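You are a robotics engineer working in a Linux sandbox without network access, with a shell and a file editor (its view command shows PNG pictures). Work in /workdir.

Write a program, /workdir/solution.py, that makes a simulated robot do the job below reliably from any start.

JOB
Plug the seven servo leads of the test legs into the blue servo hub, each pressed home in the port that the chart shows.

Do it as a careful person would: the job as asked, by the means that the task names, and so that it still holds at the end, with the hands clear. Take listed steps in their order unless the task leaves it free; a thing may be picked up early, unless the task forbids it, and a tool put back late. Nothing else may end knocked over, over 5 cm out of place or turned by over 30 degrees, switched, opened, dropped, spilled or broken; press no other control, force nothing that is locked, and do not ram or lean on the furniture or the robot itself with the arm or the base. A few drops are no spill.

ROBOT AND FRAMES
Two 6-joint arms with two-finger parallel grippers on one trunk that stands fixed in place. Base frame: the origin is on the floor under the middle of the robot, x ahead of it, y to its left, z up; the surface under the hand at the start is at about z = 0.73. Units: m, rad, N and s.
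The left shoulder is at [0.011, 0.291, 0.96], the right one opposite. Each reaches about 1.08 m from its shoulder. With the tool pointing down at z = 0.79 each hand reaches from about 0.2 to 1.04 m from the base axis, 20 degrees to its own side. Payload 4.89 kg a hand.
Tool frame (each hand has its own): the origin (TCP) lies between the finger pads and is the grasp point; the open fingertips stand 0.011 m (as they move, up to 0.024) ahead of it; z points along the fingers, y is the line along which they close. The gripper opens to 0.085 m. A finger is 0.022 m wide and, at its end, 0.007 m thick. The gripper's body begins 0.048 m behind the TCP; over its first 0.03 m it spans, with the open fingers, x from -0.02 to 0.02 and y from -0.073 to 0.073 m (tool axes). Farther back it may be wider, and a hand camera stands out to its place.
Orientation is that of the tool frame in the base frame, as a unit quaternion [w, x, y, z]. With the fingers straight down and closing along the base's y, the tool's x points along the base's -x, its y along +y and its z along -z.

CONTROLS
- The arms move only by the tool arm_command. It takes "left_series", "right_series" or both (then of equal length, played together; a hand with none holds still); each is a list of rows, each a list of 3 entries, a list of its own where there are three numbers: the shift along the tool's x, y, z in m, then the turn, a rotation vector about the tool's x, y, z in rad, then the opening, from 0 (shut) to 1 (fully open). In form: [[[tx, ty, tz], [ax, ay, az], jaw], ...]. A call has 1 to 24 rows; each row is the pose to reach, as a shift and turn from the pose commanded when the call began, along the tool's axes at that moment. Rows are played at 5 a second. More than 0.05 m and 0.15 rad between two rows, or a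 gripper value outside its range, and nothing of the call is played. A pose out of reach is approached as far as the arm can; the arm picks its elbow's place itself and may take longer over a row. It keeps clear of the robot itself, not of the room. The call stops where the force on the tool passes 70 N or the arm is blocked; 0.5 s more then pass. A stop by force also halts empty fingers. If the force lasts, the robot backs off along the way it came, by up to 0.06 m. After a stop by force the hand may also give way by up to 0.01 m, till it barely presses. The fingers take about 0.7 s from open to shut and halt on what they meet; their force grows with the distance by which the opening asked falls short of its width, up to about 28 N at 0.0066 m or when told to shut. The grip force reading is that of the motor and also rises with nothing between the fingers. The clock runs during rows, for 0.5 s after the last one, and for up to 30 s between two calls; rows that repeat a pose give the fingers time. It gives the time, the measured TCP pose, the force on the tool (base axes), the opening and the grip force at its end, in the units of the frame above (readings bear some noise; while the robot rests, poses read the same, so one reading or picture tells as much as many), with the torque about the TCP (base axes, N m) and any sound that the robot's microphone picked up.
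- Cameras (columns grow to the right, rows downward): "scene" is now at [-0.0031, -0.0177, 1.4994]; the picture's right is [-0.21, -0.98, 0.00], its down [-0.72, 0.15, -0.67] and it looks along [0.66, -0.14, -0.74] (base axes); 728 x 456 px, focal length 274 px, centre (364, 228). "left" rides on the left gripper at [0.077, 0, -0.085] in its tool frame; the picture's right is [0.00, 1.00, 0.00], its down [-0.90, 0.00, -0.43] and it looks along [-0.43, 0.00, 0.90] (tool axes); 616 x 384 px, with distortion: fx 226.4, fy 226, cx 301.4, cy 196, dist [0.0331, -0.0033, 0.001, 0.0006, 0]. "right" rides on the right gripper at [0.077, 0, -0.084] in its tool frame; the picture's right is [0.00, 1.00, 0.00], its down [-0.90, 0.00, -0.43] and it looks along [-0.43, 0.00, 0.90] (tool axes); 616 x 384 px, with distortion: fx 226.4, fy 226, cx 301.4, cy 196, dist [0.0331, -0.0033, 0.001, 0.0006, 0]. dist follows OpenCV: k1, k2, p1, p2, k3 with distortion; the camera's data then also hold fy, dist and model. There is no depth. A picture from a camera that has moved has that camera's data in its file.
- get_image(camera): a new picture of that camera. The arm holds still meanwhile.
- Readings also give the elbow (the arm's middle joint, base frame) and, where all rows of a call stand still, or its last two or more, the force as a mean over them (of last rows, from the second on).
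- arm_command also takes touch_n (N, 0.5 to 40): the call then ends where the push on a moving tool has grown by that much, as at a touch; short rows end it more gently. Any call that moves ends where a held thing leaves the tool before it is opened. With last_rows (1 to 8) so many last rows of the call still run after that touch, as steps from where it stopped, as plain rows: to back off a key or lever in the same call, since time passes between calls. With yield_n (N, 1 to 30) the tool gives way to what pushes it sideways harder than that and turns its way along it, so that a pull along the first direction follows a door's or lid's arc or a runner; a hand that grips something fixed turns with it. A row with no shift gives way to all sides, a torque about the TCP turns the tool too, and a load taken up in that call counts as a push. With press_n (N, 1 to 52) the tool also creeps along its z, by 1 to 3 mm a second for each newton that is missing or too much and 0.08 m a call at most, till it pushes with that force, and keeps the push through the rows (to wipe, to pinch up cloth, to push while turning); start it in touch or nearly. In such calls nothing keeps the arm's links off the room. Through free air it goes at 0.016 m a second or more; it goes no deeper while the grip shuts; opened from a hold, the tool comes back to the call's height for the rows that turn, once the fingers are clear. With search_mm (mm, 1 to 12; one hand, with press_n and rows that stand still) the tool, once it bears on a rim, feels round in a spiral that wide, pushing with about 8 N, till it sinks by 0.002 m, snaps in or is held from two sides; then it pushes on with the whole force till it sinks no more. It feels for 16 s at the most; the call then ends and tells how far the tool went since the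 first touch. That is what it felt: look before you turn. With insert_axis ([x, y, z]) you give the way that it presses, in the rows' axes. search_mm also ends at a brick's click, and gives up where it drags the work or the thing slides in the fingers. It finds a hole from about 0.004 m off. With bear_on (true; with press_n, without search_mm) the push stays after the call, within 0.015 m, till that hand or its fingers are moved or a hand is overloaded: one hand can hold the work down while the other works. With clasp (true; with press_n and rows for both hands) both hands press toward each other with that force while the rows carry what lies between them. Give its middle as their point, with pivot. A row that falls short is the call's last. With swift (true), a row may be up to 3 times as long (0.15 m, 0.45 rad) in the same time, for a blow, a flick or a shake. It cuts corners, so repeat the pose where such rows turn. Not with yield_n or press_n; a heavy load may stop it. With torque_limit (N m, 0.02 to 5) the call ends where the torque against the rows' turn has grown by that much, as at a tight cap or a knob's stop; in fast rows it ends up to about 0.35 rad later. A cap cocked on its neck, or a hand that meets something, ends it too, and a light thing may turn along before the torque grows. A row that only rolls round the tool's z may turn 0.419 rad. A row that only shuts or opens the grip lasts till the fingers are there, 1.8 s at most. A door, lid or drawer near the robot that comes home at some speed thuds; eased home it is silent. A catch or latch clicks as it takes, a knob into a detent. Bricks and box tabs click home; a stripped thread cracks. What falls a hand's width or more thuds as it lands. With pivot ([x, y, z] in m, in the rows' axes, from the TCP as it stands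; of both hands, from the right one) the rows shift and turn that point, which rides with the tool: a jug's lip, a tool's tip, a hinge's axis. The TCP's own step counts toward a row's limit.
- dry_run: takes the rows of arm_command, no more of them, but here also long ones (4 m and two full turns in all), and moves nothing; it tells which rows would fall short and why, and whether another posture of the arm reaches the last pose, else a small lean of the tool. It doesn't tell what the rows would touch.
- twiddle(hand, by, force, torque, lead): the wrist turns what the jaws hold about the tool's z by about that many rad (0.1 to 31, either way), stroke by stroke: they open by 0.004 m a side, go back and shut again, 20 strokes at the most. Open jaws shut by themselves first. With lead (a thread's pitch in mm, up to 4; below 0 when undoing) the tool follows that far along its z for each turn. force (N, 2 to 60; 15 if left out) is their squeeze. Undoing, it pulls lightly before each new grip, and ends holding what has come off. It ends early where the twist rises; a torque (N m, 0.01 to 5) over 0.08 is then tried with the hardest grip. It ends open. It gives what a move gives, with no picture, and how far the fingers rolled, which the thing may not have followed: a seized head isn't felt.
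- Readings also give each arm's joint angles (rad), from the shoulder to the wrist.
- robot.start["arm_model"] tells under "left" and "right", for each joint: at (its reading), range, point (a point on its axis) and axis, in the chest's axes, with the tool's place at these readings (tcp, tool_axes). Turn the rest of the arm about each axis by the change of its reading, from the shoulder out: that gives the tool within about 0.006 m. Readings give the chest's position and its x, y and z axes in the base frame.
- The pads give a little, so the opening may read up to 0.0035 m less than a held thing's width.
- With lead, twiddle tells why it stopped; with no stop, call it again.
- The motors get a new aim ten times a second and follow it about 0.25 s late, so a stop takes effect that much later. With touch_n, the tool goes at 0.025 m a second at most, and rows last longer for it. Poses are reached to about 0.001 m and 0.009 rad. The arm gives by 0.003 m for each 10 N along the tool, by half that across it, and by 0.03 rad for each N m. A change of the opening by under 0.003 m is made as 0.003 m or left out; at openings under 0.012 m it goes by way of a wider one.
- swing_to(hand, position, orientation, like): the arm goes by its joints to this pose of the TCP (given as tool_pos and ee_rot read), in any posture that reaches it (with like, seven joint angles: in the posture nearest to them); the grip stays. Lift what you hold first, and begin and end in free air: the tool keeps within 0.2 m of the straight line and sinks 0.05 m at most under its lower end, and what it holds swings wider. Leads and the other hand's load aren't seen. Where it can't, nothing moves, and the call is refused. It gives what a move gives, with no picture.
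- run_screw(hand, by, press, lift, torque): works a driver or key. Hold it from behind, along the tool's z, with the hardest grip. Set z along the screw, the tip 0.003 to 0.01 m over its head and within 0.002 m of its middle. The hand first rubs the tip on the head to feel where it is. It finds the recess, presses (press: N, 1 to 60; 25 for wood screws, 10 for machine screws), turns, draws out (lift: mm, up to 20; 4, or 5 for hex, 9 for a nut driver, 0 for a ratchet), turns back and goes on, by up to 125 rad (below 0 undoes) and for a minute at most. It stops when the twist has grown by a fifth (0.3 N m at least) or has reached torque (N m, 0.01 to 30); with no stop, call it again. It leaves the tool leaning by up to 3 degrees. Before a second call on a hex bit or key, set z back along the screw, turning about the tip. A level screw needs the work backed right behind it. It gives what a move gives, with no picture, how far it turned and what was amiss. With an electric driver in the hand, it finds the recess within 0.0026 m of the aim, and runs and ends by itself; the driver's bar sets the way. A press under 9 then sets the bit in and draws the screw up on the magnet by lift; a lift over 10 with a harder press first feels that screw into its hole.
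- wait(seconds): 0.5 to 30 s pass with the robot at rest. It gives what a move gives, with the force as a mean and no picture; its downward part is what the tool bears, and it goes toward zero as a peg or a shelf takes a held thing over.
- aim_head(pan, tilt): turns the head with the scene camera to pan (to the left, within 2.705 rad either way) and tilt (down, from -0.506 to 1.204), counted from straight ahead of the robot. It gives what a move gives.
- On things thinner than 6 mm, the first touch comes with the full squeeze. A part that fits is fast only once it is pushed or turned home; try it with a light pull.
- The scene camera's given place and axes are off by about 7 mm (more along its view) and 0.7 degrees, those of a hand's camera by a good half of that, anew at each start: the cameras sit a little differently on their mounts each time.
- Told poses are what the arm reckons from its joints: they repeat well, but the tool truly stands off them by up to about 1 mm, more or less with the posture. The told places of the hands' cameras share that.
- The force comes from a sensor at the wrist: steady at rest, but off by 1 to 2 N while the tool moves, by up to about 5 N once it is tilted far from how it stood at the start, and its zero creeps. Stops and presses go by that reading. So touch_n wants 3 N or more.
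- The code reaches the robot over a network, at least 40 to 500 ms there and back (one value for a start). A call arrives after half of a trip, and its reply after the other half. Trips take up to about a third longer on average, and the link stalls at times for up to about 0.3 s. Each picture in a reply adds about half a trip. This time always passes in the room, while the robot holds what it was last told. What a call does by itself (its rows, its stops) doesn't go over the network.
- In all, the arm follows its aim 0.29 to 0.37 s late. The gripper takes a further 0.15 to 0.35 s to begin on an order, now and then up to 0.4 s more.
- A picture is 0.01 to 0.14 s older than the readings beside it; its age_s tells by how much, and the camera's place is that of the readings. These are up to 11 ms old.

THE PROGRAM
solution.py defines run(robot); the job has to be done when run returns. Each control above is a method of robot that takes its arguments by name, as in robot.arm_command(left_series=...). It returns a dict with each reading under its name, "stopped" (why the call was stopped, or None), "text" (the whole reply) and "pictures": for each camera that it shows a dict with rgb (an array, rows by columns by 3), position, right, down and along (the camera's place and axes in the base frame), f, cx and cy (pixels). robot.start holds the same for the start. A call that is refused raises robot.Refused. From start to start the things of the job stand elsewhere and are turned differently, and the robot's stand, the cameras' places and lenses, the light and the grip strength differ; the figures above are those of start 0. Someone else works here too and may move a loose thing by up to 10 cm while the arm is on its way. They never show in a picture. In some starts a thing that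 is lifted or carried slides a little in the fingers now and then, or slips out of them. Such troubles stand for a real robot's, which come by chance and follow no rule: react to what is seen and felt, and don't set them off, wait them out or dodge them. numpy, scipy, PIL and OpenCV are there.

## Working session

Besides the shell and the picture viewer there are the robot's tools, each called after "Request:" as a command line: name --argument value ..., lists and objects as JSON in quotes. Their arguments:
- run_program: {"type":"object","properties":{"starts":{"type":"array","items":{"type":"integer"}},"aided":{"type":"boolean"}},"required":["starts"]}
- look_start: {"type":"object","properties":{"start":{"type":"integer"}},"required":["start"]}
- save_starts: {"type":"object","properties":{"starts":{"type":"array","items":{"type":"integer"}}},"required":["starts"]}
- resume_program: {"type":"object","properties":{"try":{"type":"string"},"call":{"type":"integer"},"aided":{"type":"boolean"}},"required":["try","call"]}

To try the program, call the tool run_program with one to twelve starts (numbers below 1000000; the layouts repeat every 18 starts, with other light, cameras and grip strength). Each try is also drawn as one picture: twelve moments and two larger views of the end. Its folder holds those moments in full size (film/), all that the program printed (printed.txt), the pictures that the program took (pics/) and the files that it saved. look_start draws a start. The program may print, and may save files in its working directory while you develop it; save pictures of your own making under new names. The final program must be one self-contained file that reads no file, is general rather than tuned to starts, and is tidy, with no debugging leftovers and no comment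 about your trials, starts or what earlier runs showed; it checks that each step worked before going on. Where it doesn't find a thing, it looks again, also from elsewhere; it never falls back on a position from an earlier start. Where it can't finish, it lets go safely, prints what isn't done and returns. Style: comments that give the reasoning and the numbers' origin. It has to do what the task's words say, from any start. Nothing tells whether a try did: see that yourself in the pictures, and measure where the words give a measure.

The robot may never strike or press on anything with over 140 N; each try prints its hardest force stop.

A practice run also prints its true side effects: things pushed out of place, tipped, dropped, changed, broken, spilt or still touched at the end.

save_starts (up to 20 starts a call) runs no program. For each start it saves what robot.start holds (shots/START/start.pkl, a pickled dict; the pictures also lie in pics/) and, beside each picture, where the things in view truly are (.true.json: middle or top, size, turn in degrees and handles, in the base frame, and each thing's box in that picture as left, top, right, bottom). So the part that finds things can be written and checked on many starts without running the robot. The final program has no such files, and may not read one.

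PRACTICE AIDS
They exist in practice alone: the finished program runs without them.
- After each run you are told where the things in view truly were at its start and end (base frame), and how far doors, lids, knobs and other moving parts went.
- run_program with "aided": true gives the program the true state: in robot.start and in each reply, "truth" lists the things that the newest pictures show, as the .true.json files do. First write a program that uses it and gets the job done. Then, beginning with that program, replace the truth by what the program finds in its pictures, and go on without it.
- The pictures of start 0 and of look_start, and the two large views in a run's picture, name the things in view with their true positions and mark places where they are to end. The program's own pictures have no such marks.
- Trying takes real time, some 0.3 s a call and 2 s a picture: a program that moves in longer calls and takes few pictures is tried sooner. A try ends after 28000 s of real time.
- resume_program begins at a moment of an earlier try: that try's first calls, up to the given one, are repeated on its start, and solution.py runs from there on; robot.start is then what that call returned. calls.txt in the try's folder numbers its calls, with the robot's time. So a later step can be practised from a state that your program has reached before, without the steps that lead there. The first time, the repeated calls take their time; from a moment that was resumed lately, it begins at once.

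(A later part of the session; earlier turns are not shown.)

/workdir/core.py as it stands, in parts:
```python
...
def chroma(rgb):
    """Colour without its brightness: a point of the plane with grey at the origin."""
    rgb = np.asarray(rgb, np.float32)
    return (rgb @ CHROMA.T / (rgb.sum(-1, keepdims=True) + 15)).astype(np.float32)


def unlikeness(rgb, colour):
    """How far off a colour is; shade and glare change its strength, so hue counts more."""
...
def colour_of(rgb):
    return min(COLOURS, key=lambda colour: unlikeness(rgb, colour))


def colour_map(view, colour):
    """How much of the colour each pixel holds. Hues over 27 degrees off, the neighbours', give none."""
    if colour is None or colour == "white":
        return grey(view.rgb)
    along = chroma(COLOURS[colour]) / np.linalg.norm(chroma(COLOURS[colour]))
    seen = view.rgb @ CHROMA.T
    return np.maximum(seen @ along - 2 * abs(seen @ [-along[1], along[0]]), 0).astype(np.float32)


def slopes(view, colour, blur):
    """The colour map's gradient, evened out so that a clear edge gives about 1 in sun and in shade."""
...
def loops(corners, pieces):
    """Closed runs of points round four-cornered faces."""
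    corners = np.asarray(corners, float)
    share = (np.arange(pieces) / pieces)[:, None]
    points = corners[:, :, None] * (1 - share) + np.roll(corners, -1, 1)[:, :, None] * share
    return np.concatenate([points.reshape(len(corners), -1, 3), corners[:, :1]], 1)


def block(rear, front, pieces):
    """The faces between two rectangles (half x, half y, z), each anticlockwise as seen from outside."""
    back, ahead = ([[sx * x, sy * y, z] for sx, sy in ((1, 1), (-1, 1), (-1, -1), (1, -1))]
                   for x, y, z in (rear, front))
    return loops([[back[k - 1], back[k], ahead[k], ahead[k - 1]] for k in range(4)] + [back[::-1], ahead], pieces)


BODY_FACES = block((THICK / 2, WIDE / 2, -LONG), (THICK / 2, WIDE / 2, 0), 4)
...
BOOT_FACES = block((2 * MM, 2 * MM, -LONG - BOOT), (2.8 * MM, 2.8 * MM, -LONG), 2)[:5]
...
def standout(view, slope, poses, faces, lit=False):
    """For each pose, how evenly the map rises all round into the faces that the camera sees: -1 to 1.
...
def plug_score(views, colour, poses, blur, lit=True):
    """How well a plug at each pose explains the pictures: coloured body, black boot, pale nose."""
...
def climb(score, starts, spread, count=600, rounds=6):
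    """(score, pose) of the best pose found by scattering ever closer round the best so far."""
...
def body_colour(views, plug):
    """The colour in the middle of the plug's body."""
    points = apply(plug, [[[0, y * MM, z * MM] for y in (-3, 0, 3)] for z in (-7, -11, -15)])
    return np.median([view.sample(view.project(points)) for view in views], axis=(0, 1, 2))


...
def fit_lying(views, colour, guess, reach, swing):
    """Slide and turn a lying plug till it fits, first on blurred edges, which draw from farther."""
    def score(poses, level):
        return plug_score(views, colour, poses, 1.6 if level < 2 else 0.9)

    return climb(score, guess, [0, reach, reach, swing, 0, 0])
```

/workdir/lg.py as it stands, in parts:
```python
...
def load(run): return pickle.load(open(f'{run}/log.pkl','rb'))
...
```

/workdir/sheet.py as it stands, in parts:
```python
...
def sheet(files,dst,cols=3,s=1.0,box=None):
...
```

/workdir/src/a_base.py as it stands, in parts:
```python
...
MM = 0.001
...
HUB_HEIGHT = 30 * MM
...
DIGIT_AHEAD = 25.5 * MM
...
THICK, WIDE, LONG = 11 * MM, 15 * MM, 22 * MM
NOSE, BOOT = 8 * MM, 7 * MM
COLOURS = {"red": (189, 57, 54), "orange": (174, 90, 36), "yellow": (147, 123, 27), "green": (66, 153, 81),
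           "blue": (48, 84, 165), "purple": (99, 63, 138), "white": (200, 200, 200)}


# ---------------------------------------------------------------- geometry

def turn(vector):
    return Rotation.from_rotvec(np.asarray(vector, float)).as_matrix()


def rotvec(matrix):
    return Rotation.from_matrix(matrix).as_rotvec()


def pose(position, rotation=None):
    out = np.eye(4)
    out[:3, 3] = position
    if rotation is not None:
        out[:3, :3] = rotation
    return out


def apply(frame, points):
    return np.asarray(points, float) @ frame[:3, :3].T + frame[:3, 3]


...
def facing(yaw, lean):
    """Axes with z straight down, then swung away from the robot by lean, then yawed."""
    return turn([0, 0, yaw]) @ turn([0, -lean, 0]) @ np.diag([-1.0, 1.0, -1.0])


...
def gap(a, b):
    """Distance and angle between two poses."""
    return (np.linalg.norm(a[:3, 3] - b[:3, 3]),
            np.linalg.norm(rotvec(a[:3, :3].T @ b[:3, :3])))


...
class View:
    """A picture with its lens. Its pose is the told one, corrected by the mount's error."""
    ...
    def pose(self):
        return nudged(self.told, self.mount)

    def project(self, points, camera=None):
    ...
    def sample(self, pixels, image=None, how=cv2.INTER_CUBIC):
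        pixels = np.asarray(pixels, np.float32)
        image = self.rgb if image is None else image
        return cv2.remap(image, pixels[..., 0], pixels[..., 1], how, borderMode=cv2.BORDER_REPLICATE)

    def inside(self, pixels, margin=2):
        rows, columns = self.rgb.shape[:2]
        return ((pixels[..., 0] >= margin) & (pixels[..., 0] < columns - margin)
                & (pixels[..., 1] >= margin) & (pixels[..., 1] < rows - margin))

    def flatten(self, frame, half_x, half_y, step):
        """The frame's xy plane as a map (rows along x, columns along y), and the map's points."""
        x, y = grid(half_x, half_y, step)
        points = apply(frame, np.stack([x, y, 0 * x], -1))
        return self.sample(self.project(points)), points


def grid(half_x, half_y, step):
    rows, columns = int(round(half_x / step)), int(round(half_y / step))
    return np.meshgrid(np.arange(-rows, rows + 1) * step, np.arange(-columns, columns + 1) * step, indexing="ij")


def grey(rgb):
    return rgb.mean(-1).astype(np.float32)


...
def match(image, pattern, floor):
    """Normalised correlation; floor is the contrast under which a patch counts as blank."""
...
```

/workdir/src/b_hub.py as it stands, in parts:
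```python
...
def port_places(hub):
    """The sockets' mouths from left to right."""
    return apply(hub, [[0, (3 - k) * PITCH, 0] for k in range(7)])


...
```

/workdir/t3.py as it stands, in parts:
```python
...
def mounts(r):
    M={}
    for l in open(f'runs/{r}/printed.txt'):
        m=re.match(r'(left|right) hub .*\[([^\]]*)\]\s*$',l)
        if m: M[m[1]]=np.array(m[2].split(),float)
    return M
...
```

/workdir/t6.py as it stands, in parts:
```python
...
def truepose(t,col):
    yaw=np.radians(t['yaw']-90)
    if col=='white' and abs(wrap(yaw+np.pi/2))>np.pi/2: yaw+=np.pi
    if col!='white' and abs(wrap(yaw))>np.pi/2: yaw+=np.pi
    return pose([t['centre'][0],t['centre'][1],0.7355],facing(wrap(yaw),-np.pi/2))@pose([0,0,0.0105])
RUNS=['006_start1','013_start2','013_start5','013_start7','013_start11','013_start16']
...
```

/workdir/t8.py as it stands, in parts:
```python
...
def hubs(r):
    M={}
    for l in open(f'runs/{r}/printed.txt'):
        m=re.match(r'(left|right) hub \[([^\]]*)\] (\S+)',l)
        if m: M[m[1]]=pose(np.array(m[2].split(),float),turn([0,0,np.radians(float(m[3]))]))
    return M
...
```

```bash
cd /workdir && grep -A12 'green lifted' runs/013_start7/printed.txt | cut -c1-170; grep -E 'lifted|staged|hover' runs/013_start7/printed.txt runs/013_start16/printed.txt | python3 -c "
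import sys,re,numpy as np
for l in sys.stdin:
    m=re.search(r'(\w+) (lifted|staged|hover) \[([^\]]*)\] yaw (\S+) tilt (\d+) expected \[([^\]]*)\]',l)
    d=(np.array(m[3].split(','),float)-np.array(m[6].split(),float))*1e3
    if abs(d).max()>1.3 or (m[2]!='lifted' and int(m[5])>2): print(l[9:17],m[1],m[2],d.round(1),m[5])
"; python3 - <<'E'
import pickle,numpy as np
np.set_printoptions(precision=4,suppress=True)
s=pickle.load(open('/workdir/shots/13/start.pkl','rb'))
m=s['arm_model']['left']
for k,v in m.items(): print(k,v)
E
```

```text
green lifted [0.549, -0.276, 0.75] yaw 90.0 tilt 90 expected [ 0.5491 -0.2759  0.7505]
#56 green staged [0.606, -0.073, 0.813] yaw 90.0 tilt 4 expected [ 0.6062 -0.0724  0.8142] [-1.8, 1.9, -0.8] 0.0148
#58 green hover [0.605, -0.073, 0.778] yaw 90.0 tilt 5 expected [ 0.6059 -0.0727  0.7814] [-1.6, 1.9, -0.8]
  push 0 0 [-0.5145 -0.2843 11.6009] [-1.3 -1.8 14.3]
  push 0 1 [-0.3814  0.0154 11.3836] [-1.6 -1.9 23.4]
    no snap [0.605, -0.073, 0.778] yaw 90.0 tilt 4
  push -2 0 [-2.5298  0.2857 11.8456] [-1.8 -1.6 17. ]
  push -2 1 [-2.5655  0.3045 11.8756] [-2.2 -1.9 21. ]
    no snap [0.603, -0.072, 0.779] yaw 90.0 tilt 4
  push 2 0 [1.2853 0.3144 8.601 ] [-0.8  0.   8.7]
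   #70 heard snap stop None
  push 2 1 [1.2021 0.5505 3.5919] [-0.6 -1.  11. ]
  push 2 2 [1.0343 0.7147 3.4759] [-2.  -2.1 20.7]
start7/p green staged [-0.2 -0.6 -1.2] 4
start7/p green hover [-0.9 -0.3 -3.4] 5
start7/p purple staged [ 0.3 -0.1 -1. ] 3
start7/p purple hover [ 0.  -0.4 -0.2] 3
start7/p yellow hover [1.6 0.3 0.6] 1
start7/p blue hover [1.4 0.2 0.1] 1
at [0.30107, 0.21328, 0.0, 1.76348, 1.97711, 1.5708, 0.30124]
range [[-2.96706, 2.96706], [-1.65806, 1.95477], [0.0, 0.0], [0.03491, 2.86234], [-1.15192, 4.76475], [-2.96706, 2.96706], [-3.05433, 3.05433]]
point [[0.06, 0.42, 0.0], [0.0191, 0.2882, 0.0], [0.0191, 0.2882, 0.0], [0.1438, 0.3866, 0.4154], [0.4878, 0.2799, 0.2606], [0.4501, 0.1586, 0.2606], [0.5457, 0.1289, 0.1607]]
axis [[0.0, 0.0, -1.0], [0.2965, 0.955, 0.0], [0.0, 0.0, 0.0], [0.2965, 0.955, 0.0], [-0.2965, -0.955, 0.0], [0.955, -0.2965, 0.0004], [-0.0004, 0.0002, 1.0]]
slides [False, False, False, False, False, False, False]
tcp [0.5457, 0.1289, 0.0186]
tool_axes [[-1.0, -0.0001, -0.0004], [-0.0001, 1.0, -0.0002], [0.0004, -0.0002, -1.0]]
```

```bash
cd /workdir && cat >> src/c_plug.py <<'E'


def marks(views, colour, middle, half, heights, count):
    """Points near the middle where all views show a plug's most telling part, likeliest first.

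    That is the body's colour or, as white is much like the table, the black boot.
    """
    step, layers = 1.5 * MM, []
    for height in heights:
        maps = []
        for view in views:
            x, y = grid(half[0], half[1], step)
            pixels = view.project(np.stack([x + middle[0], y + middle[1], 0 * x + height], -1))
            bright = view.sample(pixels, grey(view.rgb), cv2.INTER_LINEAR)
            around = cv2.GaussianBlur(bright, (0, 0), 5) + 10
            if colour == "white":
                # Closing fills dark spots and lines alike; the opening then drops the lines.
                spots = cv2.morphologyEx(bright, cv2.MORPH_BLACKHAT, np.ones((9, 9)))
                spots = cv2.GaussianBlur(spots, (0, 0), 1.2) - cv2.GaussianBlur(spots, (0, 0), 4)
            else:
                spots = view.sample(pixels, colour_map(view, colour), cv2.INTER_LINEAR)
                spots = cv2.GaussianBlur(cv2.morphologyEx(spots, cv2.MORPH_OPEN, np.ones((4, 4))), (0, 0), 3)
                spots = spots - cv2.GaussianBlur(spots, (0, 0), 9)
            maps.append(spots / around * view.inside(pixels))
        layers.append(np.min(maps, 0))
    best, level = np.max(layers, 0), np.argmax(layers, 0)
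    peaks = np.argwhere((best == cv2.dilate(best, np.ones((9, 9)))) & (best > 0.02))
    peaks = peaks[np.argsort(-best[tuple(peaks.T)])][:count]
    return [np.array([x[r, c] + middle[0], y[r, c] + middle[1], heights[level[r, c]]]) for r, c in peaks]


def about(mark, colour, rotations):
    """Plug poses with these rotations that have their telling part on the mark."""
    poses = np.tile(pose(mark), (len(rotations), 1, 1))
    poses[:, :3, :3] = rotations
    return poses @ pose([0, 0, LONG + BOOT / 2 if colour == "white" else LONG / 2])


def find_lying(views, colour, middle, half, table):
    """[(score, pose)] of what looks like this plug lying flat near the middle, best first."""
    rotations = [facing(yaw, -np.pi / 2) for yaw in np.radians(np.arange(0, 360, 10))]
    rough = []
    for mark in marks(views, colour, middle, half, [table + THICK / 2], 40 if colour == "white" else 8):
        poses = about(mark, colour, rotations)
        scores = plug_score(views, colour, poses, 1.6)
        if colour_of(body_colour(views, poses[np.argmax(scores)])) == colour:
            rough.append((scores.max(), poses[np.argmax(scores)]))
    rough.sort(key=lambda each: -each[0])
    return sorted((fit_lying(views, colour, plug, 4 * MM, 0.25) for _, plug in rough[:3]), key=lambda each: -each[0])
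E
cat src/a_base.py src/b_hub.py src/c_plug.py > core.py
cat > t9.py <<'E'
from t8 import *
import time
from multiprocessing import Pool
def one(r):
    L=load(f'runs/{r}'); M=mounts(r); hub=hubs(r)['left']; out=[]
    for n,tag,c,st,g in L:
        if tag!='overview': continue
        v=View(g['pictures'][c],M[c]); s=f'{r[4:]} {c[0]} '; t0=time.time()
        for col in COLOURS:
            t=[t for t in g['truth'] if t['name']==col+' plug']
            F=find_lying([v],col,hub[:3,3]+[0.02,0,0],(0.17,0.42),0.73)
            s+='| '+col[:2]+('' if t else '-')
            for sc,Q in F[:2]:
                ok=t and np.linalg.norm(Q[:3,3]-truepose(t[0],col)[:3,3])<0.006
                s+=' %.2f%s'%(sc,'*' if ok else '')
        out.append(s+' %.1fs'%(time.time()-t0))
    return '\n'.join(out)
cv2.setNumThreads(1)
with Pool(4) as p: print('\n'.join(p.map(one,RUNS[1:])))
E
nproc; python3 t9.py; python3 - <<'E'
from t3 import *
ims=[]
for r in ['013_start2','013_start5','013_start7','013_start16']:
    for n,tag,c,st,g in load(f'runs/{r}'):
        if tag=='check': ims.append(cv2.resize(g['pictures'][c]['rgb'][60:260,130:490,::-1],None,fx=2,fy=2,interpolation=cv2.INTER_CUBIC))
sheet(ims,'v/a.png',2)
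E
```

```text
2
start2 l | re 0.82*| or 0.76* 0.39| ye 0.83* 0.35| gr 0.70*| bl 0.81* 0.39| pu 0.18| wh 0.65* 0.41 1.9s
start2 r | re 0.69*| or 0.72* 0.36| ye 0.75* 0.36| gr 0.68*| bl 0.73* 0.38| pu 0.46| wh 0.66* 0.43 1.8s
start5 l | re 0.71*| or 0.45 0.44| ye 0.73* 0.29| gr 0.40| bl 0.73* 0.39| pu 0.38 0.23| wh 0.64* 0.46 1.8s
start5 r | re 0.67*| or 0.67* 0.39| ye 0.69* 0.28| gr 0.66*| bl 0.68* 0.31| pu 0.41| wh 0.55* 0.43 1.7s
start7 l | re 0.65*| or 0.56* 0.39| ye 0.75* 0.39| gr 0.39| bl 0.70* 0.36| pu 0.37 0.20| wh 0.40 0.36 2.0s
start7 r | re 0.69*| or 0.68* 0.37| ye 0.79* 0.30| gr 0.65* 0.29| bl 0.72* 0.43| pu 0.40 0.25| wh 0.66* 0.35 1.8s
start11 l | re 0.63*| or 0.71* 0.27| ye 0.75* 0.40| gr 0.60*| bl 0.77* 0.41| pu 0.42 0.29| wh 0.38 0.38 2.0s
start11 r | re 0.65*| or 0.80* 0.33| ye 0.74* 0.24| gr 0.77*| bl 0.74* 0.41| pu 0.66*| wh 0.44 0.40 1.7s
start16 l | re 0.51| or 0.49 0.40| ye 0.73* 0.37| gr 0.41| bl 0.72* 0.37| pu 0.40| wh 0.62* 0.43 0.9s
start16 r | re 0.50 0.19| or 0.76* 0.37| ye 0.72* 0.19| gr 0.70*| bl 0.66* 0.37| pu 0.47| wh 0.63* 0.42 0.9s
```

View /workdir/v/a.png

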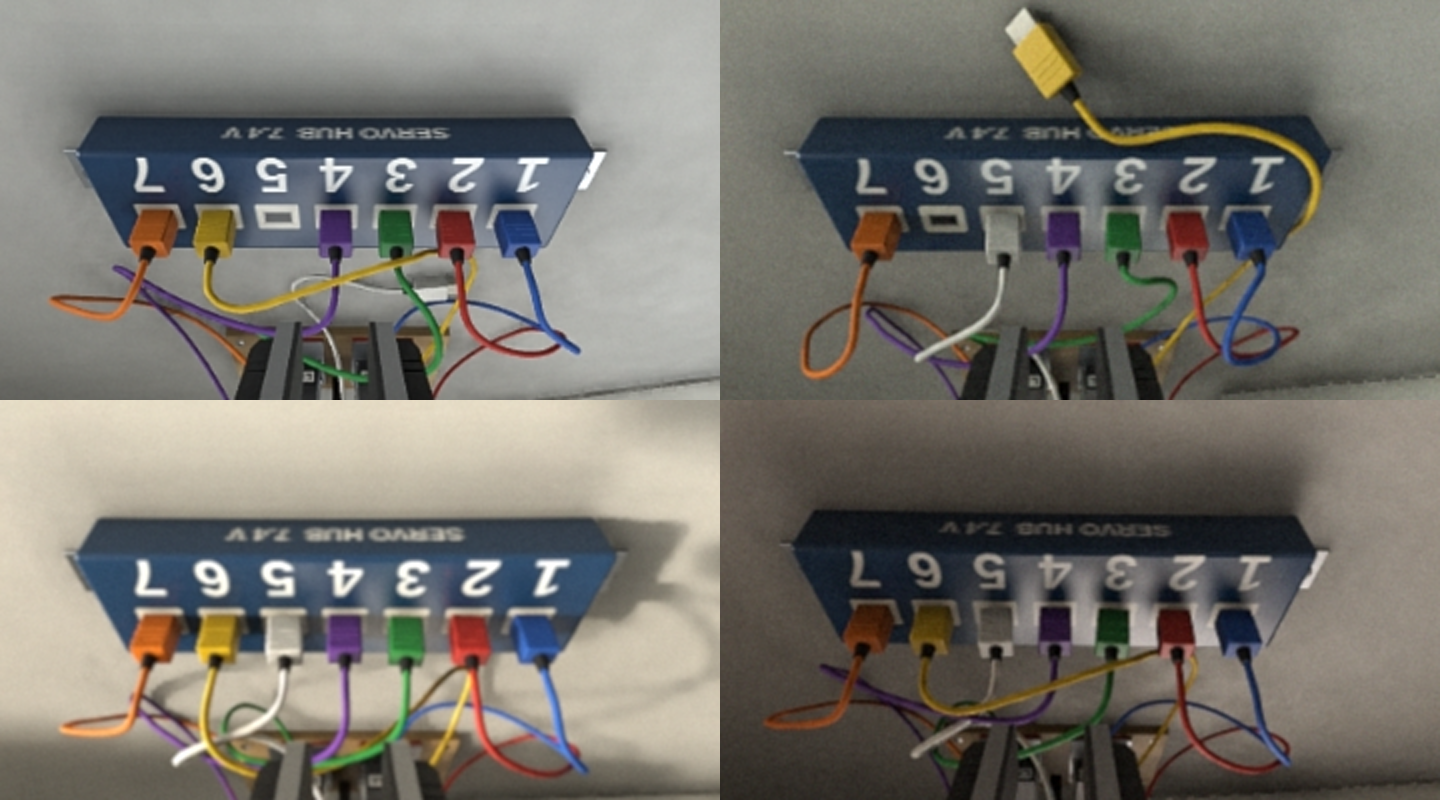

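```bash
cd /workdir && cat > t10.py <<'E'
from t8 import *
ims=[]
for r,c,col in [('013_start2','right','purple'),('013_start5','right','purple'),('013_start7','right','purple'),('013_start16','right','purple'),('013_start16','left','red'),('013_start5','left','orange'),('013_start7','left','white'),('013_start11','right','white')]:
    L=load(f'runs/{r}'); M=mounts(r); hub=hubs(r)['left']
    g=[g for n,tag,cc,st,g in L if tag=='overview' and cc==c][0]; v=View(g['pictures'][c],M[c])
    P=truepose([t for t in g['truth'] if t['name']==col+' plug'][0],col)
    sc,Q=find_lying([v],col,hub[:3,3]+[0.02,0,0],(0.17,0.42),0.73)[0]
    print(r,col,sc,(np.linalg.inv(P)@Q)[:3,3]*1e3,np.degrees(gap(P,Q)[1]),'true',fit_lying([v],col,P,2*MM,0.1)[0],colour_of(body_colour([v],P)),[np.linalg.norm(m-apply(P,[0,0,-0.011 if col!='white' else -0.025])).round(3) for m in marks([v],col,hub[:3,3]+[0.02,0,0],(0.17,0.42),[0.7355],4)])
    p=v.project(P[:3,3]); im=cv2.resize(cv2.getRectSubPix(np.clip(v.rgb,0,255).astype(np.uint8),(44,44),tuple(map(float,p)))[...,::-1],None,fx=5,fy=5,interpolation=cv2.INTER_CUBIC)
    for F in (BODY_FACES,BOOT_FACES):
        for loop in (v.project(apply(Q,F))-p+21.5+0.4)*5: cv2.polylines(im,[np.round(loop).astype(np.int32)],True,(0,255,255),1)
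    ims.append(im)
sheet(ims,'v/a.png',8)
E
python3 t10.py
```

```text
013_start2 purple 0.4588366540736328 [ -0.    -5.99 -22.91] 147.0657528597175 true 0.6382448376339334 purple [np.float64(0.004), np.float64(0.304), np.float64(0.266), np.float64(0.211)]
013_start5 purple 0.41117895614945293 [ -0.    -6.62 -23.6 ] 148.07014575622424 true 0.5501188694558714 purple [np.float64(0.004), np.float64(0.286), np.float64(0.229), np.float64(0.262)]
013_start7 purple 0.395819723773321 [ -0.    -6.19 -24.83] 149.0779057125067 true 0.5191812908128498 purple [np.float64(0.006), np.float64(0.316), np.float64(0.27), np.float64(0.215)]
013_start16 purple 0.467555230158083 [ -0.    -7.03 -23.78] 149.3971973879367 true 0.5748507454157158 purple [np.float64(0.005), np.float64(0.244)]
013_start16 red 0.5148923591385504 [ -0.     7.97 -24.15] 147.659788261264 true 0.661013138899337 red [np.float64(0.006), np.float64(0.55), np.float64(0.294), np.float64(0.044)]
013_start5 orange 0.45403584324286017 [ -0.    -5.06 -23.21] 154.200955610234 true 0.6699974749303576 orange [np.float64(0.005), np.float64(0.285), np.float64(0.31), np.float64(0.5)]
013_start7 white 0.3954396736846262 [  -0.   -102.23 -121.79] 97.15724016466025 true 0.5794425094300824 white [np.float64(0.082), np.float64(0.104), np.float64(0.178), np.float64(0.171)]
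013_start11 white 0.43612807021709565 [  -0.   -104.67  -43.17] 99.42840239593028 true 0.41723616413461206 white [np.float64(0.13), np.float64(0.07), np.float64(0.068), np.float64(0.083)]
```

View /workdir/v/a.png

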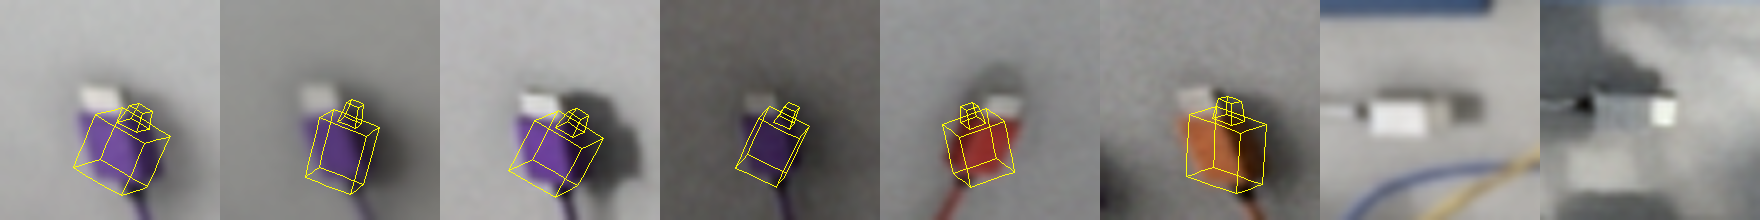

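```bash
cd /workdir && python3 - <<'E'
s=open('src/c_plug.py').read()
i=s.index('def find_lying')
s=s[:i]+'''def best_at_marks(views, colour, spots, rotations, spread):
    """(score, pose) of the best plug of this colour that has one of the rotations on one of the spots."""
    def score(poses, level):
        return plug_score(views, colour, poses, 1.6 if level < 2 else 0.9)

    rough = [climb(score, about(spot, colour, rotations), spread, 300, 2) for spot in spots]
    rough = sorted((each for each in rough if colour_of(body_colour(views, each[1])) == colour), key=lambda e: -e[0])
    return max((climb(score, plug, spread) for _, plug in rough[:2]), key=lambda e: e[0], default=(0.0, None))


def find_lying(views, colour, middle, half, table):
    """(score, pose) of this plug lying flat on the table near the middle."""
    spots = marks(views, colour, middle, half, [table + THICK / 2], 10 if colour == "white" else 3)
    rotations = [facing(yaw, -np.pi / 2) for yaw in np.radians(np.arange(0, 360, 10))]
    return best_at_marks(views, colour, spots, rotations, [0, 4 * MM, 4 * MM, 0.2, 0, 0])


def find_tumbled(views, colour, middle, half, table):
    """(score, pose) of this plug in any attitude: on its side, on the hub, or propped up by its lead."""
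    spots = marks(views, colour, middle, half, table + np.arange(6, 70, 3) * MM, 10 if colour == "white" else 2)
    rotations = Rotation.from_quat(np.random.default_rng(0).normal(size=(1200, 4))).as_matrix()
    return best_at_marks(views, colour, spots, rotations, [3 * MM] * 3 + [0.3] * 3)
'''
s=s.replace('''chroma(COLOURS[colour]) / np.linalg.norm(chroma(COLOURS[colour]))''','''chroma(TINTS[colour]) / np.linalg.norm(chroma(TINTS[colour]))''')
open('src/c_plug.py','w').write(s)
s=open('src/a_base.py').read()
s=s.replace('''"white": (200, 200, 200)}
''','''"white": (200, 200, 200)}
TINTS = dict(COLOURS, wood=(150, 125, 85))
PLATE = (110 * MM, 168 * MM, 12 * MM)
TILE, TILE_PITCH, SWATCH_BELOW = (51.5 * MM, 39 * MM), 48.4 * MM, 51.5 * MM
CHART_LEAN, SWATCH_HEIGHT = np.radians(30), 72 * MM
NUMERAL_SCALE = 2.05
''')
open('src/a_base.py','w').write(s)
E
cat > src/d_chart.py <<'E'


# ---------------------------------------------------------------- the legs and the chart
# Chart frame: origin in the middle numeral's tile, x up the board, y to the left along the row.

TILE_FACES = loops([[[sx * TILE[0] / 2, k * TILE_PITCH + sy * TILE[1] / 2, 0]
                     for sx, sy in ((1, 1), (-1, 1), (-1, -1), (1, -1))] for k in range(-3, 4)], 3)
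PLATE_FACES = block((PLATE[0] / 2, PLATE[1] / 2, 0), (PLATE[0] / 2, PLATE[1] / 2, PLATE[2]), 16)


def find_legs(views, hub):
    """(score, pose) of the wooden plate that the legs stand on, anywhere within a lead's length of the hub."""
    def score(poses, level):
        blur = 4.0 if level < 2 else 1.6
        return np.mean([standout(view, slopes(view, "wood", blur), poses, PLATE_FACES) for view in views], 0)

    starts = [hub @ pose([x, y, -HUB_HEIGHT]) for x in np.arange(0.1, 0.3, 0.01) for y in np.arange(-0.2, 0.2, 0.01)]
    return climb(score, starts, [10 * MM, 10 * MM, 0, 0, 0, 0.3])


def find_chart(view, middle, table):
    """(score, pose) of the row of dark tiles. Any two colour swatches give a guess at it."""
    spots = [spot for colour in COLOURS if colour != "white"
             for spot in marks([view], colour, middle, (0.25, 0.4), [table + SWATCH_HEIGHT], 2)]
    starts = []
    for first in spots:
        for second in spots:
            x, y, _ = second - first
            if y > max(1.5 * TILE_PITCH, abs(x)):
                axes = turn([0, 0, np.arctan2(-x, y)]) @ turn([0, CHART_LEAN - np.pi / 2, 0])
                starts += [pose(first, axes) @ pose([SWATCH_BELOW, k * TILE_PITCH, 0]) for k in range(-1, 4)]
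    if not starts:
        return 0.0, None

    def score(poses, level):
        return -standout(view, slopes(view, None, 2.0 if level < 2 else 0.9), poses, TILE_FACES) / np.sqrt(7)

    return climb(score, starts, [6 * MM, 6 * MM, 15 * MM, 0.08, 0.08, 0.04], 1000, 7)


def hub_numerals(views, hub):
    """The numeral at each socket. The median over the views drops fingers and glare."""
    def glyph(view, place):
        flat = grey(view.flatten(pose(place, hub[:3, :3]) @ pose([-DIGIT_AHEAD, 0, 0]), 10 * MM, 8 * MM, MM / 2)[0])
        return (flat - flat.mean()) / (flat.std() + 5)

    return [np.median([glyph(view, place) for view in views], 0) for place in port_places(hub)]


def read_chart(view, chart, numerals):
    """{colour: socket index}, or None if a column is in doubt.

    The chart is set in the hub's typeface, so its numerals are matched against the hub's own.
    """
    likeness, offness = [], []
    for k in range(-3, 4):
        tile = chart @ pose([0, k * TILE_PITCH, 0])
        flat = grey(view.flatten(tile, 26 * MM, 21 * MM, NUMERAL_SCALE * MM / 2)[0])
        likeness.append([match(flat, numeral, 2).max() for numeral in numerals])
        swatch = np.median(view.flatten(tile @ pose([-SWATCH_BELOW, 0, 0]), 9 * MM, 6 * MM, 3 * MM)[0], (0, 1))
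        offness.append([unlikeness(swatch, colour) for colour in COLOURS])
    sockets, colours = np.argmax(likeness, 1), np.argmin(offness, 1)
    if len(set(sockets)) < 7 or len(set(colours)) < 7 or np.max(likeness, 1).min() < 0.6:
        return None
    return {list(COLOURS)[colour]: int(socket) for colour, socket in zip(colours, sockets)}
E
cat src/a_base.py src/b_hub.py src/c_plug.py src/d_chart.py > core.py
cat > t11.py <<'E'
from t8 import *
import time,core
np.set_printoptions(precision=3,suppress=True,linewidth=200)
for r in RUNS[1:]:
    L=load(f'runs/{r}'); M=mounts(r); hub=hubs(r)['left']
    V=[View(g['pictures'][c],M[c]) for n,tag,c,st,g in L if c=='left' and tag in('overview','calib')]
    t0=time.time(); sc,pl=find_legs([V[0],V[2],V[4]],hub); d=np.linalg.inv(hub)@pl
    print(r,'legs %.2f'%sc,d[:3,3],np.degrees(rotvec(d[:3,:3])[2]).round(1),'%.1fs'%(time.time()-t0))
    v,g=[(View(g['pictures'][c],M[c]),g) for n,tag,c,st,g in L if tag=='chart'][0]
    t=[t for t in g['truth'] if t['name']=='port chart'][0]
    t0=time.time(); sc,ch=find_chart(v,apply(hub,[0.3,0.28,0]),0.73)
    C=pose([*t['centre'][:2],0.73],turn([0,0,np.radians(t['yaw']+90)])); d=np.linalg.inv(C)@ch
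    num=hub_numerals(V,hub)
    print('  chart %.2f'%sc,d[:3,3],d[:3,0],d[:3,1],read_chart(v,ch,num),'%.1fs'%(time.time()-t0))
    for S in (1.95,2.05,2.15):
        lk=np.array([[match(grey(v.flatten(ch@pose([0,k*TILE_PITCH,0]),26*MM,21*MM,S*MM/2)[0]),n_,2).max() for n_ in num] for k in range(-3,4)]); s=np.sort(lk,1)
        print('   ',S,s[:,-1],s[:,-2].max().round(2),(s[:,-1]-s[:,-2]).min().round(2))
E
python3 t11.py
```

```text
013_start2 legs 0.47 [ 0.198 -0.    -0.03 ] -0.1 0.4s
  chart 0.98 [ 0.004 -0.     0.116] [ 0.485 -0.003  0.875] [ 0.019  1.    -0.007] {'purple': 3, 'orange': 6, 'green': 2, 'white': 4, 'blue': 0, 'yellow': 5, 'red': 1} 0.2s
    1.95 [0.939 0.948 0.888 0.868 0.889 0.865 0.848] 0.83 0.04
    2.05 [0.97  0.982 0.966 0.952 0.945 0.953 0.938] 0.85 0.1
    2.15 [0.975 0.981 0.979 0.982 0.981 0.975 0.984] 0.84 0.14
013_start5 legs 0.48 [ 0.197  0.    -0.03 ] -0.1 0.3s
  chart 0.97 [ 0.003 -0.001  0.115] [ 0.422 -0.003  0.907] [0.006 1.    0.001] {'purple': 3, 'orange': 6, 'green': 2, 'white': 4, 'blue': 0, 'yellow': 5, 'red': 1} 0.2s
    1.95 [0.93  0.947 0.893 0.865 0.907 0.906 0.88 ] 0.87 0.03
    2.05 [0.971 0.967 0.971 0.956 0.956 0.972 0.953] 0.88 0.1
    2.15 [0.983 0.976 0.988 0.988 0.985 0.976 0.979] 0.85 0.14
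013_start7 legs 0.37 [ 0.198  0.    -0.03 ] -0.0 0.3sTraceback (most recent call last):
  File "/workdir/t11.py", line 10, in <module>
    t=[t for t in g['truth'] if t['name']=='port chart'][0]
      ~~~~~~~~~~~~~~~~~~~~~~~~~~~~~~~~~~~~~~~~~~~~~~~~~~^^^
IndexError: list index out of range
```

```bash
cd /workdir && sed -i 's/NUMERAL_SCALE = 2.05/NUMERAL_SCALE = 2.15/' src/a_base.py && cat src/a_base.py src/b_hub.py src/c_plug.py src/d_chart.py > core.py && python3 - <<'E'
s=open('t11.py').read()
s=s.replace("t=[t for t in g['truth'] if t['name']=='port chart'][0]","t=[t for *_,g in L for t in g['truth'] if t['name']=='port chart']; t=t[0] if t else dict(centre=[0,0],yaw=-90)").replace('(1.95,2.05,2.15)','(2.15,)').replace('RUNS[1:]','RUNS[3:]')
open('t11.py','w').write(s)
E
python3 t11.py
cat > solution.py <<'E'
import numpy as np
def run(robot):
    print([k for k in robot.start])
    for rows in ([[[0,0,-0.05],[0,0,0],1.0]], [[[0,0,-0.05],[0,0,0],1.0],[[-0.6,0,0],[0,-0.7,0],1.0]], [[[0,0,0],[0,0,3.1],1.0]], [[[0.4,-0.3,0.1],[0,0,0],1.0]]):
        try:
            g=robot.dry_run(left_series=rows); print({k:v for k,v in g.items() if not k.startswith(('left_','right_','chest','head'))})
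        except robot.Refused as e: print('refused',e)
    for w in (0.3,0.0,0.2,0.22,0.19):
        g=robot.arm_command(left_series=[[[0,0,0],[0,0,0],w]]); print(w*85,g['left_opening'],g['time_s'])
E
```

```text
013_start7 legs 0.37 [ 0.198  0.    -0.03 ] -0.0 0.4s
  chart 0.88 [ 0.01  -0.001  0.113] [0.433 0.001 0.902] [ 0.029  0.999 -0.015] {'purple': 3, 'orange': 6, 'green': 2, 'white': 4, 'blue': 0, 'yellow': 5, 'red': 1} 0.2s
    2.15 [0.97  0.972 0.971 0.974 0.981 0.981 0.982] 0.86 0.12
013_start11 legs 0.35 [ 0.199  0.    -0.03 ] -0.4 0.4s
  chart 0.93 [ 0.002 -0.     0.115] [ 0.493 -0.004  0.87 ] [-0.001  1.     0.006] {'purple': 3, 'orange': 6, 'green': 2, 'white': 4, 'blue': 0, 'yellow': 5, 'red': 1} 0.2s
    2.15 [0.982 0.981 0.981 0.98  0.979 0.981 0.98 ] 0.87 0.11
013_start16 legs 0.43 [ 0.198 -0.    -0.03 ] -0.4 0.3s
  chart 0.94 [0.003 0.001 0.116] [ 0.493 -0.002  0.87 ] [0.002 1.    0.002] {'purple': 3, 'orange': 6, 'green': 2, 'white': 4, 'blue': 0, 'yellow': 5, 'red': 1} 0.2s
    2.15 [0.985 0.977 0.972 0.983 0.973 0.971 0.982] 0.87 0.12
```

Request:
run_program --starts '[13]' --aided true

```text
start 13: the program ran to its end; ended at 7 s after 9 calls; force stops 0; side effects: none; picture: runs/014_start13/film.png
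truly, at the start (base frame, m): red lead middle [0.752, 0.084, 0.76]; red plug middle [0.622, 0.228, 0.735], turned 93.0 degrees; yellow lead middle [0.732, 0.047, 0.748]; yellow plug middle [0.59, 0.117, 0.735], turned 90.0 degrees; blue lead middle [0.747, 0.02, 0.735]; blue plug middle [0.644, 0.077, 0.735], turned 87.0 degrees; white lead middle [0.767, -0.099, 0.779]; white plug middle [0.74, -0.034, 0.735], turned -2.0 degrees; green lead middle [0.729, -0.221, 0.735]; green plug middle [0.607, -0.285, 0.735], turned 84.0 degrees; orange lead middle [0.733, -0.253, 0.748]; orange plug middle [0.604, -0.351, 0.735], turned 97.0 degrees; purple lead middle [0.787, -0.277, 0.759]; purple plug middle [0.668, -0.389, 0.735], turned 82.0 degrees; mini servo middle [0.626, -0.56, 0.749], turned -99.0 degrees; mini servo middle [0.684, -0.56, 0.749], turned -78.0 degrees
truly, at the end (base frame, m): red lead middle [0.752, 0.084, 0.76]; red plug middle [0.622, 0.228, 0.735], turned 93.0 degrees; yellow lead middle [0.732, 0.047, 0.748]; yellow plug middle [0.59, 0.117, 0.735], turned 90.0 degrees; blue lead middle [0.747, 0.02, 0.735]; blue plug middle [0.644, 0.077, 0.735], turned 87.0 degrees; white lead middle [0.767, -0.099, 0.779]; white plug middle [0.74, -0.034, 0.735], turned -2.0 degrees; green lead middle [0.729, -0.221, 0.735]; green plug middle [0.607, -0.285, 0.735], turned 84.0 degrees; orange lead middle [0.733, -0.253, 0.748]; orange plug middle [0.604, -0.351, 0.735], turned 97.0 degrees; purple lead middle [0.787, -0.277, 0.759]; purple plug middle [0.668, -0.389, 0.735], turned 82.0 degrees; mini servo middle [0.626, -0.56, 0.749], turned -99.0 degrees; mini servo middle [0.684, -0.56, 0.749], turned -78.0 degrees
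 0.85], [0.669, 0.225, 0.733]], 'top_z': 0.85}, {'name': 'red plug', 'centre': [0.622, 0.228, 0.735], 'size': [0.015, 0.011, 0.037], 'yaw': 93.0, 'tilt': 90, 'foot_top_z': [0.73, 0.741]}, {'name': 'yellow lead', 'centre': [0.732, 0.047, 0.748], 'corners': [[0.608, 0.117, 0.735], [0.804, -0.066, 0.801], [0.804, -0.066, 0.801], [0.657, 0.118, 0.732]], 'top_z': 0.801}, {'name': 'yellow plug', 'centre': [0.59, 0.117, 0.735], 'size': [0.015, 0.011, 0.037], 'yaw': 90.0, 'tilt': 90, 'foot_top_z': [0.73, 0.741]}, {'name': 'blue lead', 'centre': [0.747, 0.02, 0.735], 'corners': [[0.661, 0.076, 0.735], [0.8, -0.066, 0.75], [0.82, -0.066, 0.752], [0.721, 0.089, 0.732]], 'top_z': 0.752}, {'name': 'blue plug', 'centre': [0.644, 0.077, 0.735], 'size': [0.015, 0.011, 0.037], 'yaw': 87.0, 'tilt': 90, 'foot_top_z': [0.73, 0.741]}, {'name': 'white lead', 'centre': [0.767, -0.099, 0.779], 'corners': [[0.725, -0.117, 0.732], [0.746, -0.125, 0.732], [0.82, -0.1, 0.877], [0.74, -0.052, 0.735]], 'top_z': 0.877}, {'name': 'white plug', 'centre': [0.74, -0.034, 0.735], 'size': [0.015, 0.011, 0.037], 'yaw': -2.0, 'tilt': 90, 'foot_top_z': [0.73, 0.741]}, {'name': 'green lead', 'centre': [0.729, -0.221, 0.735], 'corners': [[0.624, -0.287, 0.735], [0.643, -0.289, 0.734], [0.82, -0.134, 0.752], [0.82, -0.134, 0.752]], 'top_z': 0.752}, {'name': 'green plug', 'centre': [0.607, -0.285, 0.735], 'size': [0.015, 0.011, 0.037], 'yaw': 84.0, 'tilt': 90, 'foot_top_z': [0.73, 0.741]}, {'name': 'orange lead', 'centre': [0.733, -0.253, 0.748], 'corners': [[0.621, -0.349, 0.735], [0.648, -0.346, 0.733], [0.804, -0.134, 0.801], [0.792, -0.134, 0.8]], 'top_z': 0.801}, {'name': 'orange plug', 'centre': [0.604, -0.351, 0.735], 'size': [0.015, 0.011, 0.037], 'yaw': 97.0, 'tilt': 90, 'foot_top_z': [0.73, 0.741]}, {'name':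 'purple lead', 'centre': [0.787, -0.277, 0.759], 'corners': [[0.685, -0.391, 0.735], [0.761, -0.392, 0.732], [0.82, -0.134, 0.85], [0.805, -0.136, 0.849]], 'top_z': 0.85}, {'name': 'purple plug', 'centre': [0.668, -0.389, 0.735], 'size': [0.015, 0.011, 0.037], 'yaw': 82.0, 'tilt': 90, 'foot_top_z': [0.73, 0.741]}, {'name': 'mini servo', 'centre': [0.626, -0.56, 0.749], 'size': [0.043, 0.016, 0.038], 'yaw': -99.0, 'tilt': 0, 'foot_top_z': [0.73, 0.768]}, {'name': 'mini servo', 'centre': [0.684, -0.56, 0.749], 'size': [0.043, 0.016, 0.038], 'yaw': -78.0, 'tilt': 0, 'foot_top_z': [0.73, 0.768]}], 'pictures': {}}
25.5 0.0255 2.0
0.0 0.0 3.5
17.0 0.0167 5.0
18.7 0.0167 5.9
16.15 0.0167 6.8
```

```bash
cd /workdir && sed -E "s/'truth': \[.*\], 'pictures'/'pictures'/" runs/014_start13/printed.txt | cut -c1-900
```

```text
['stopped', 'text', 'time_s', 'left_tool_pos', 'left_ee_rot', 'left_wrist_force', 'left_torque', 'left_opening', 'left_gripper_force', 'left_joint angles', 'left_elbow', 'right_tool_pos', 'right_ee_rot', 'right_wrist_force', 'right_torque', 'right_opening', 'right_gripper_force', 'right_joint angles', 'right_elbow', 'chest position', 'chest axes', 'head pan, tilt', 'truth', 'pictures', 'arm_model']
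{'stopped': None, 'text': 'every row is in reach', 'every row is in reach': '', 'pictures': {}}
{'stopped': None, 'text': 'left hand would fall short: row 2 (row 2: joint 3 at its end (1 is at the shoulder); short by 0.111 m and 0.122 rad; no clear posture reaches the last pose from here)', 'left hand would fall short': 'row 2 (row 2: joint 3 at its end (1 is at the shoulder); short by 0.111 m and 0.122 rad; no clear posture reaches the last pose from here)', 'pictures': {}}
{'stopped': None, 'text': 'every row is in reach', 'every row is in reach': '', 'pictures': {}}
{'stopped': None, 'text': 'left hand would fall short: row 1 (row 1: the arm would meet the other arm; short by 0.01 m and 0.0 rad; no clear posture reaches the last pose from here; it does with the tool turned by [-0.192, 0.192, 0.0] rad about the base axes)', 'left hand would fall short': 'row 1 (row 1: the arm would meet the other arm; short by 0.01 m and 0.0 rad; no clear posture reaches the last pose from here; it does with the tool turned by [-0.192, 0.192, 0.0] rad about the base axes)', 'pictures': {}}
25.5 0.0255 2.0
0.0 0.0 3.5
17.0 0.0167 5.0
18.7 0.0167 5.9
16.15 0.0167 6.8
```

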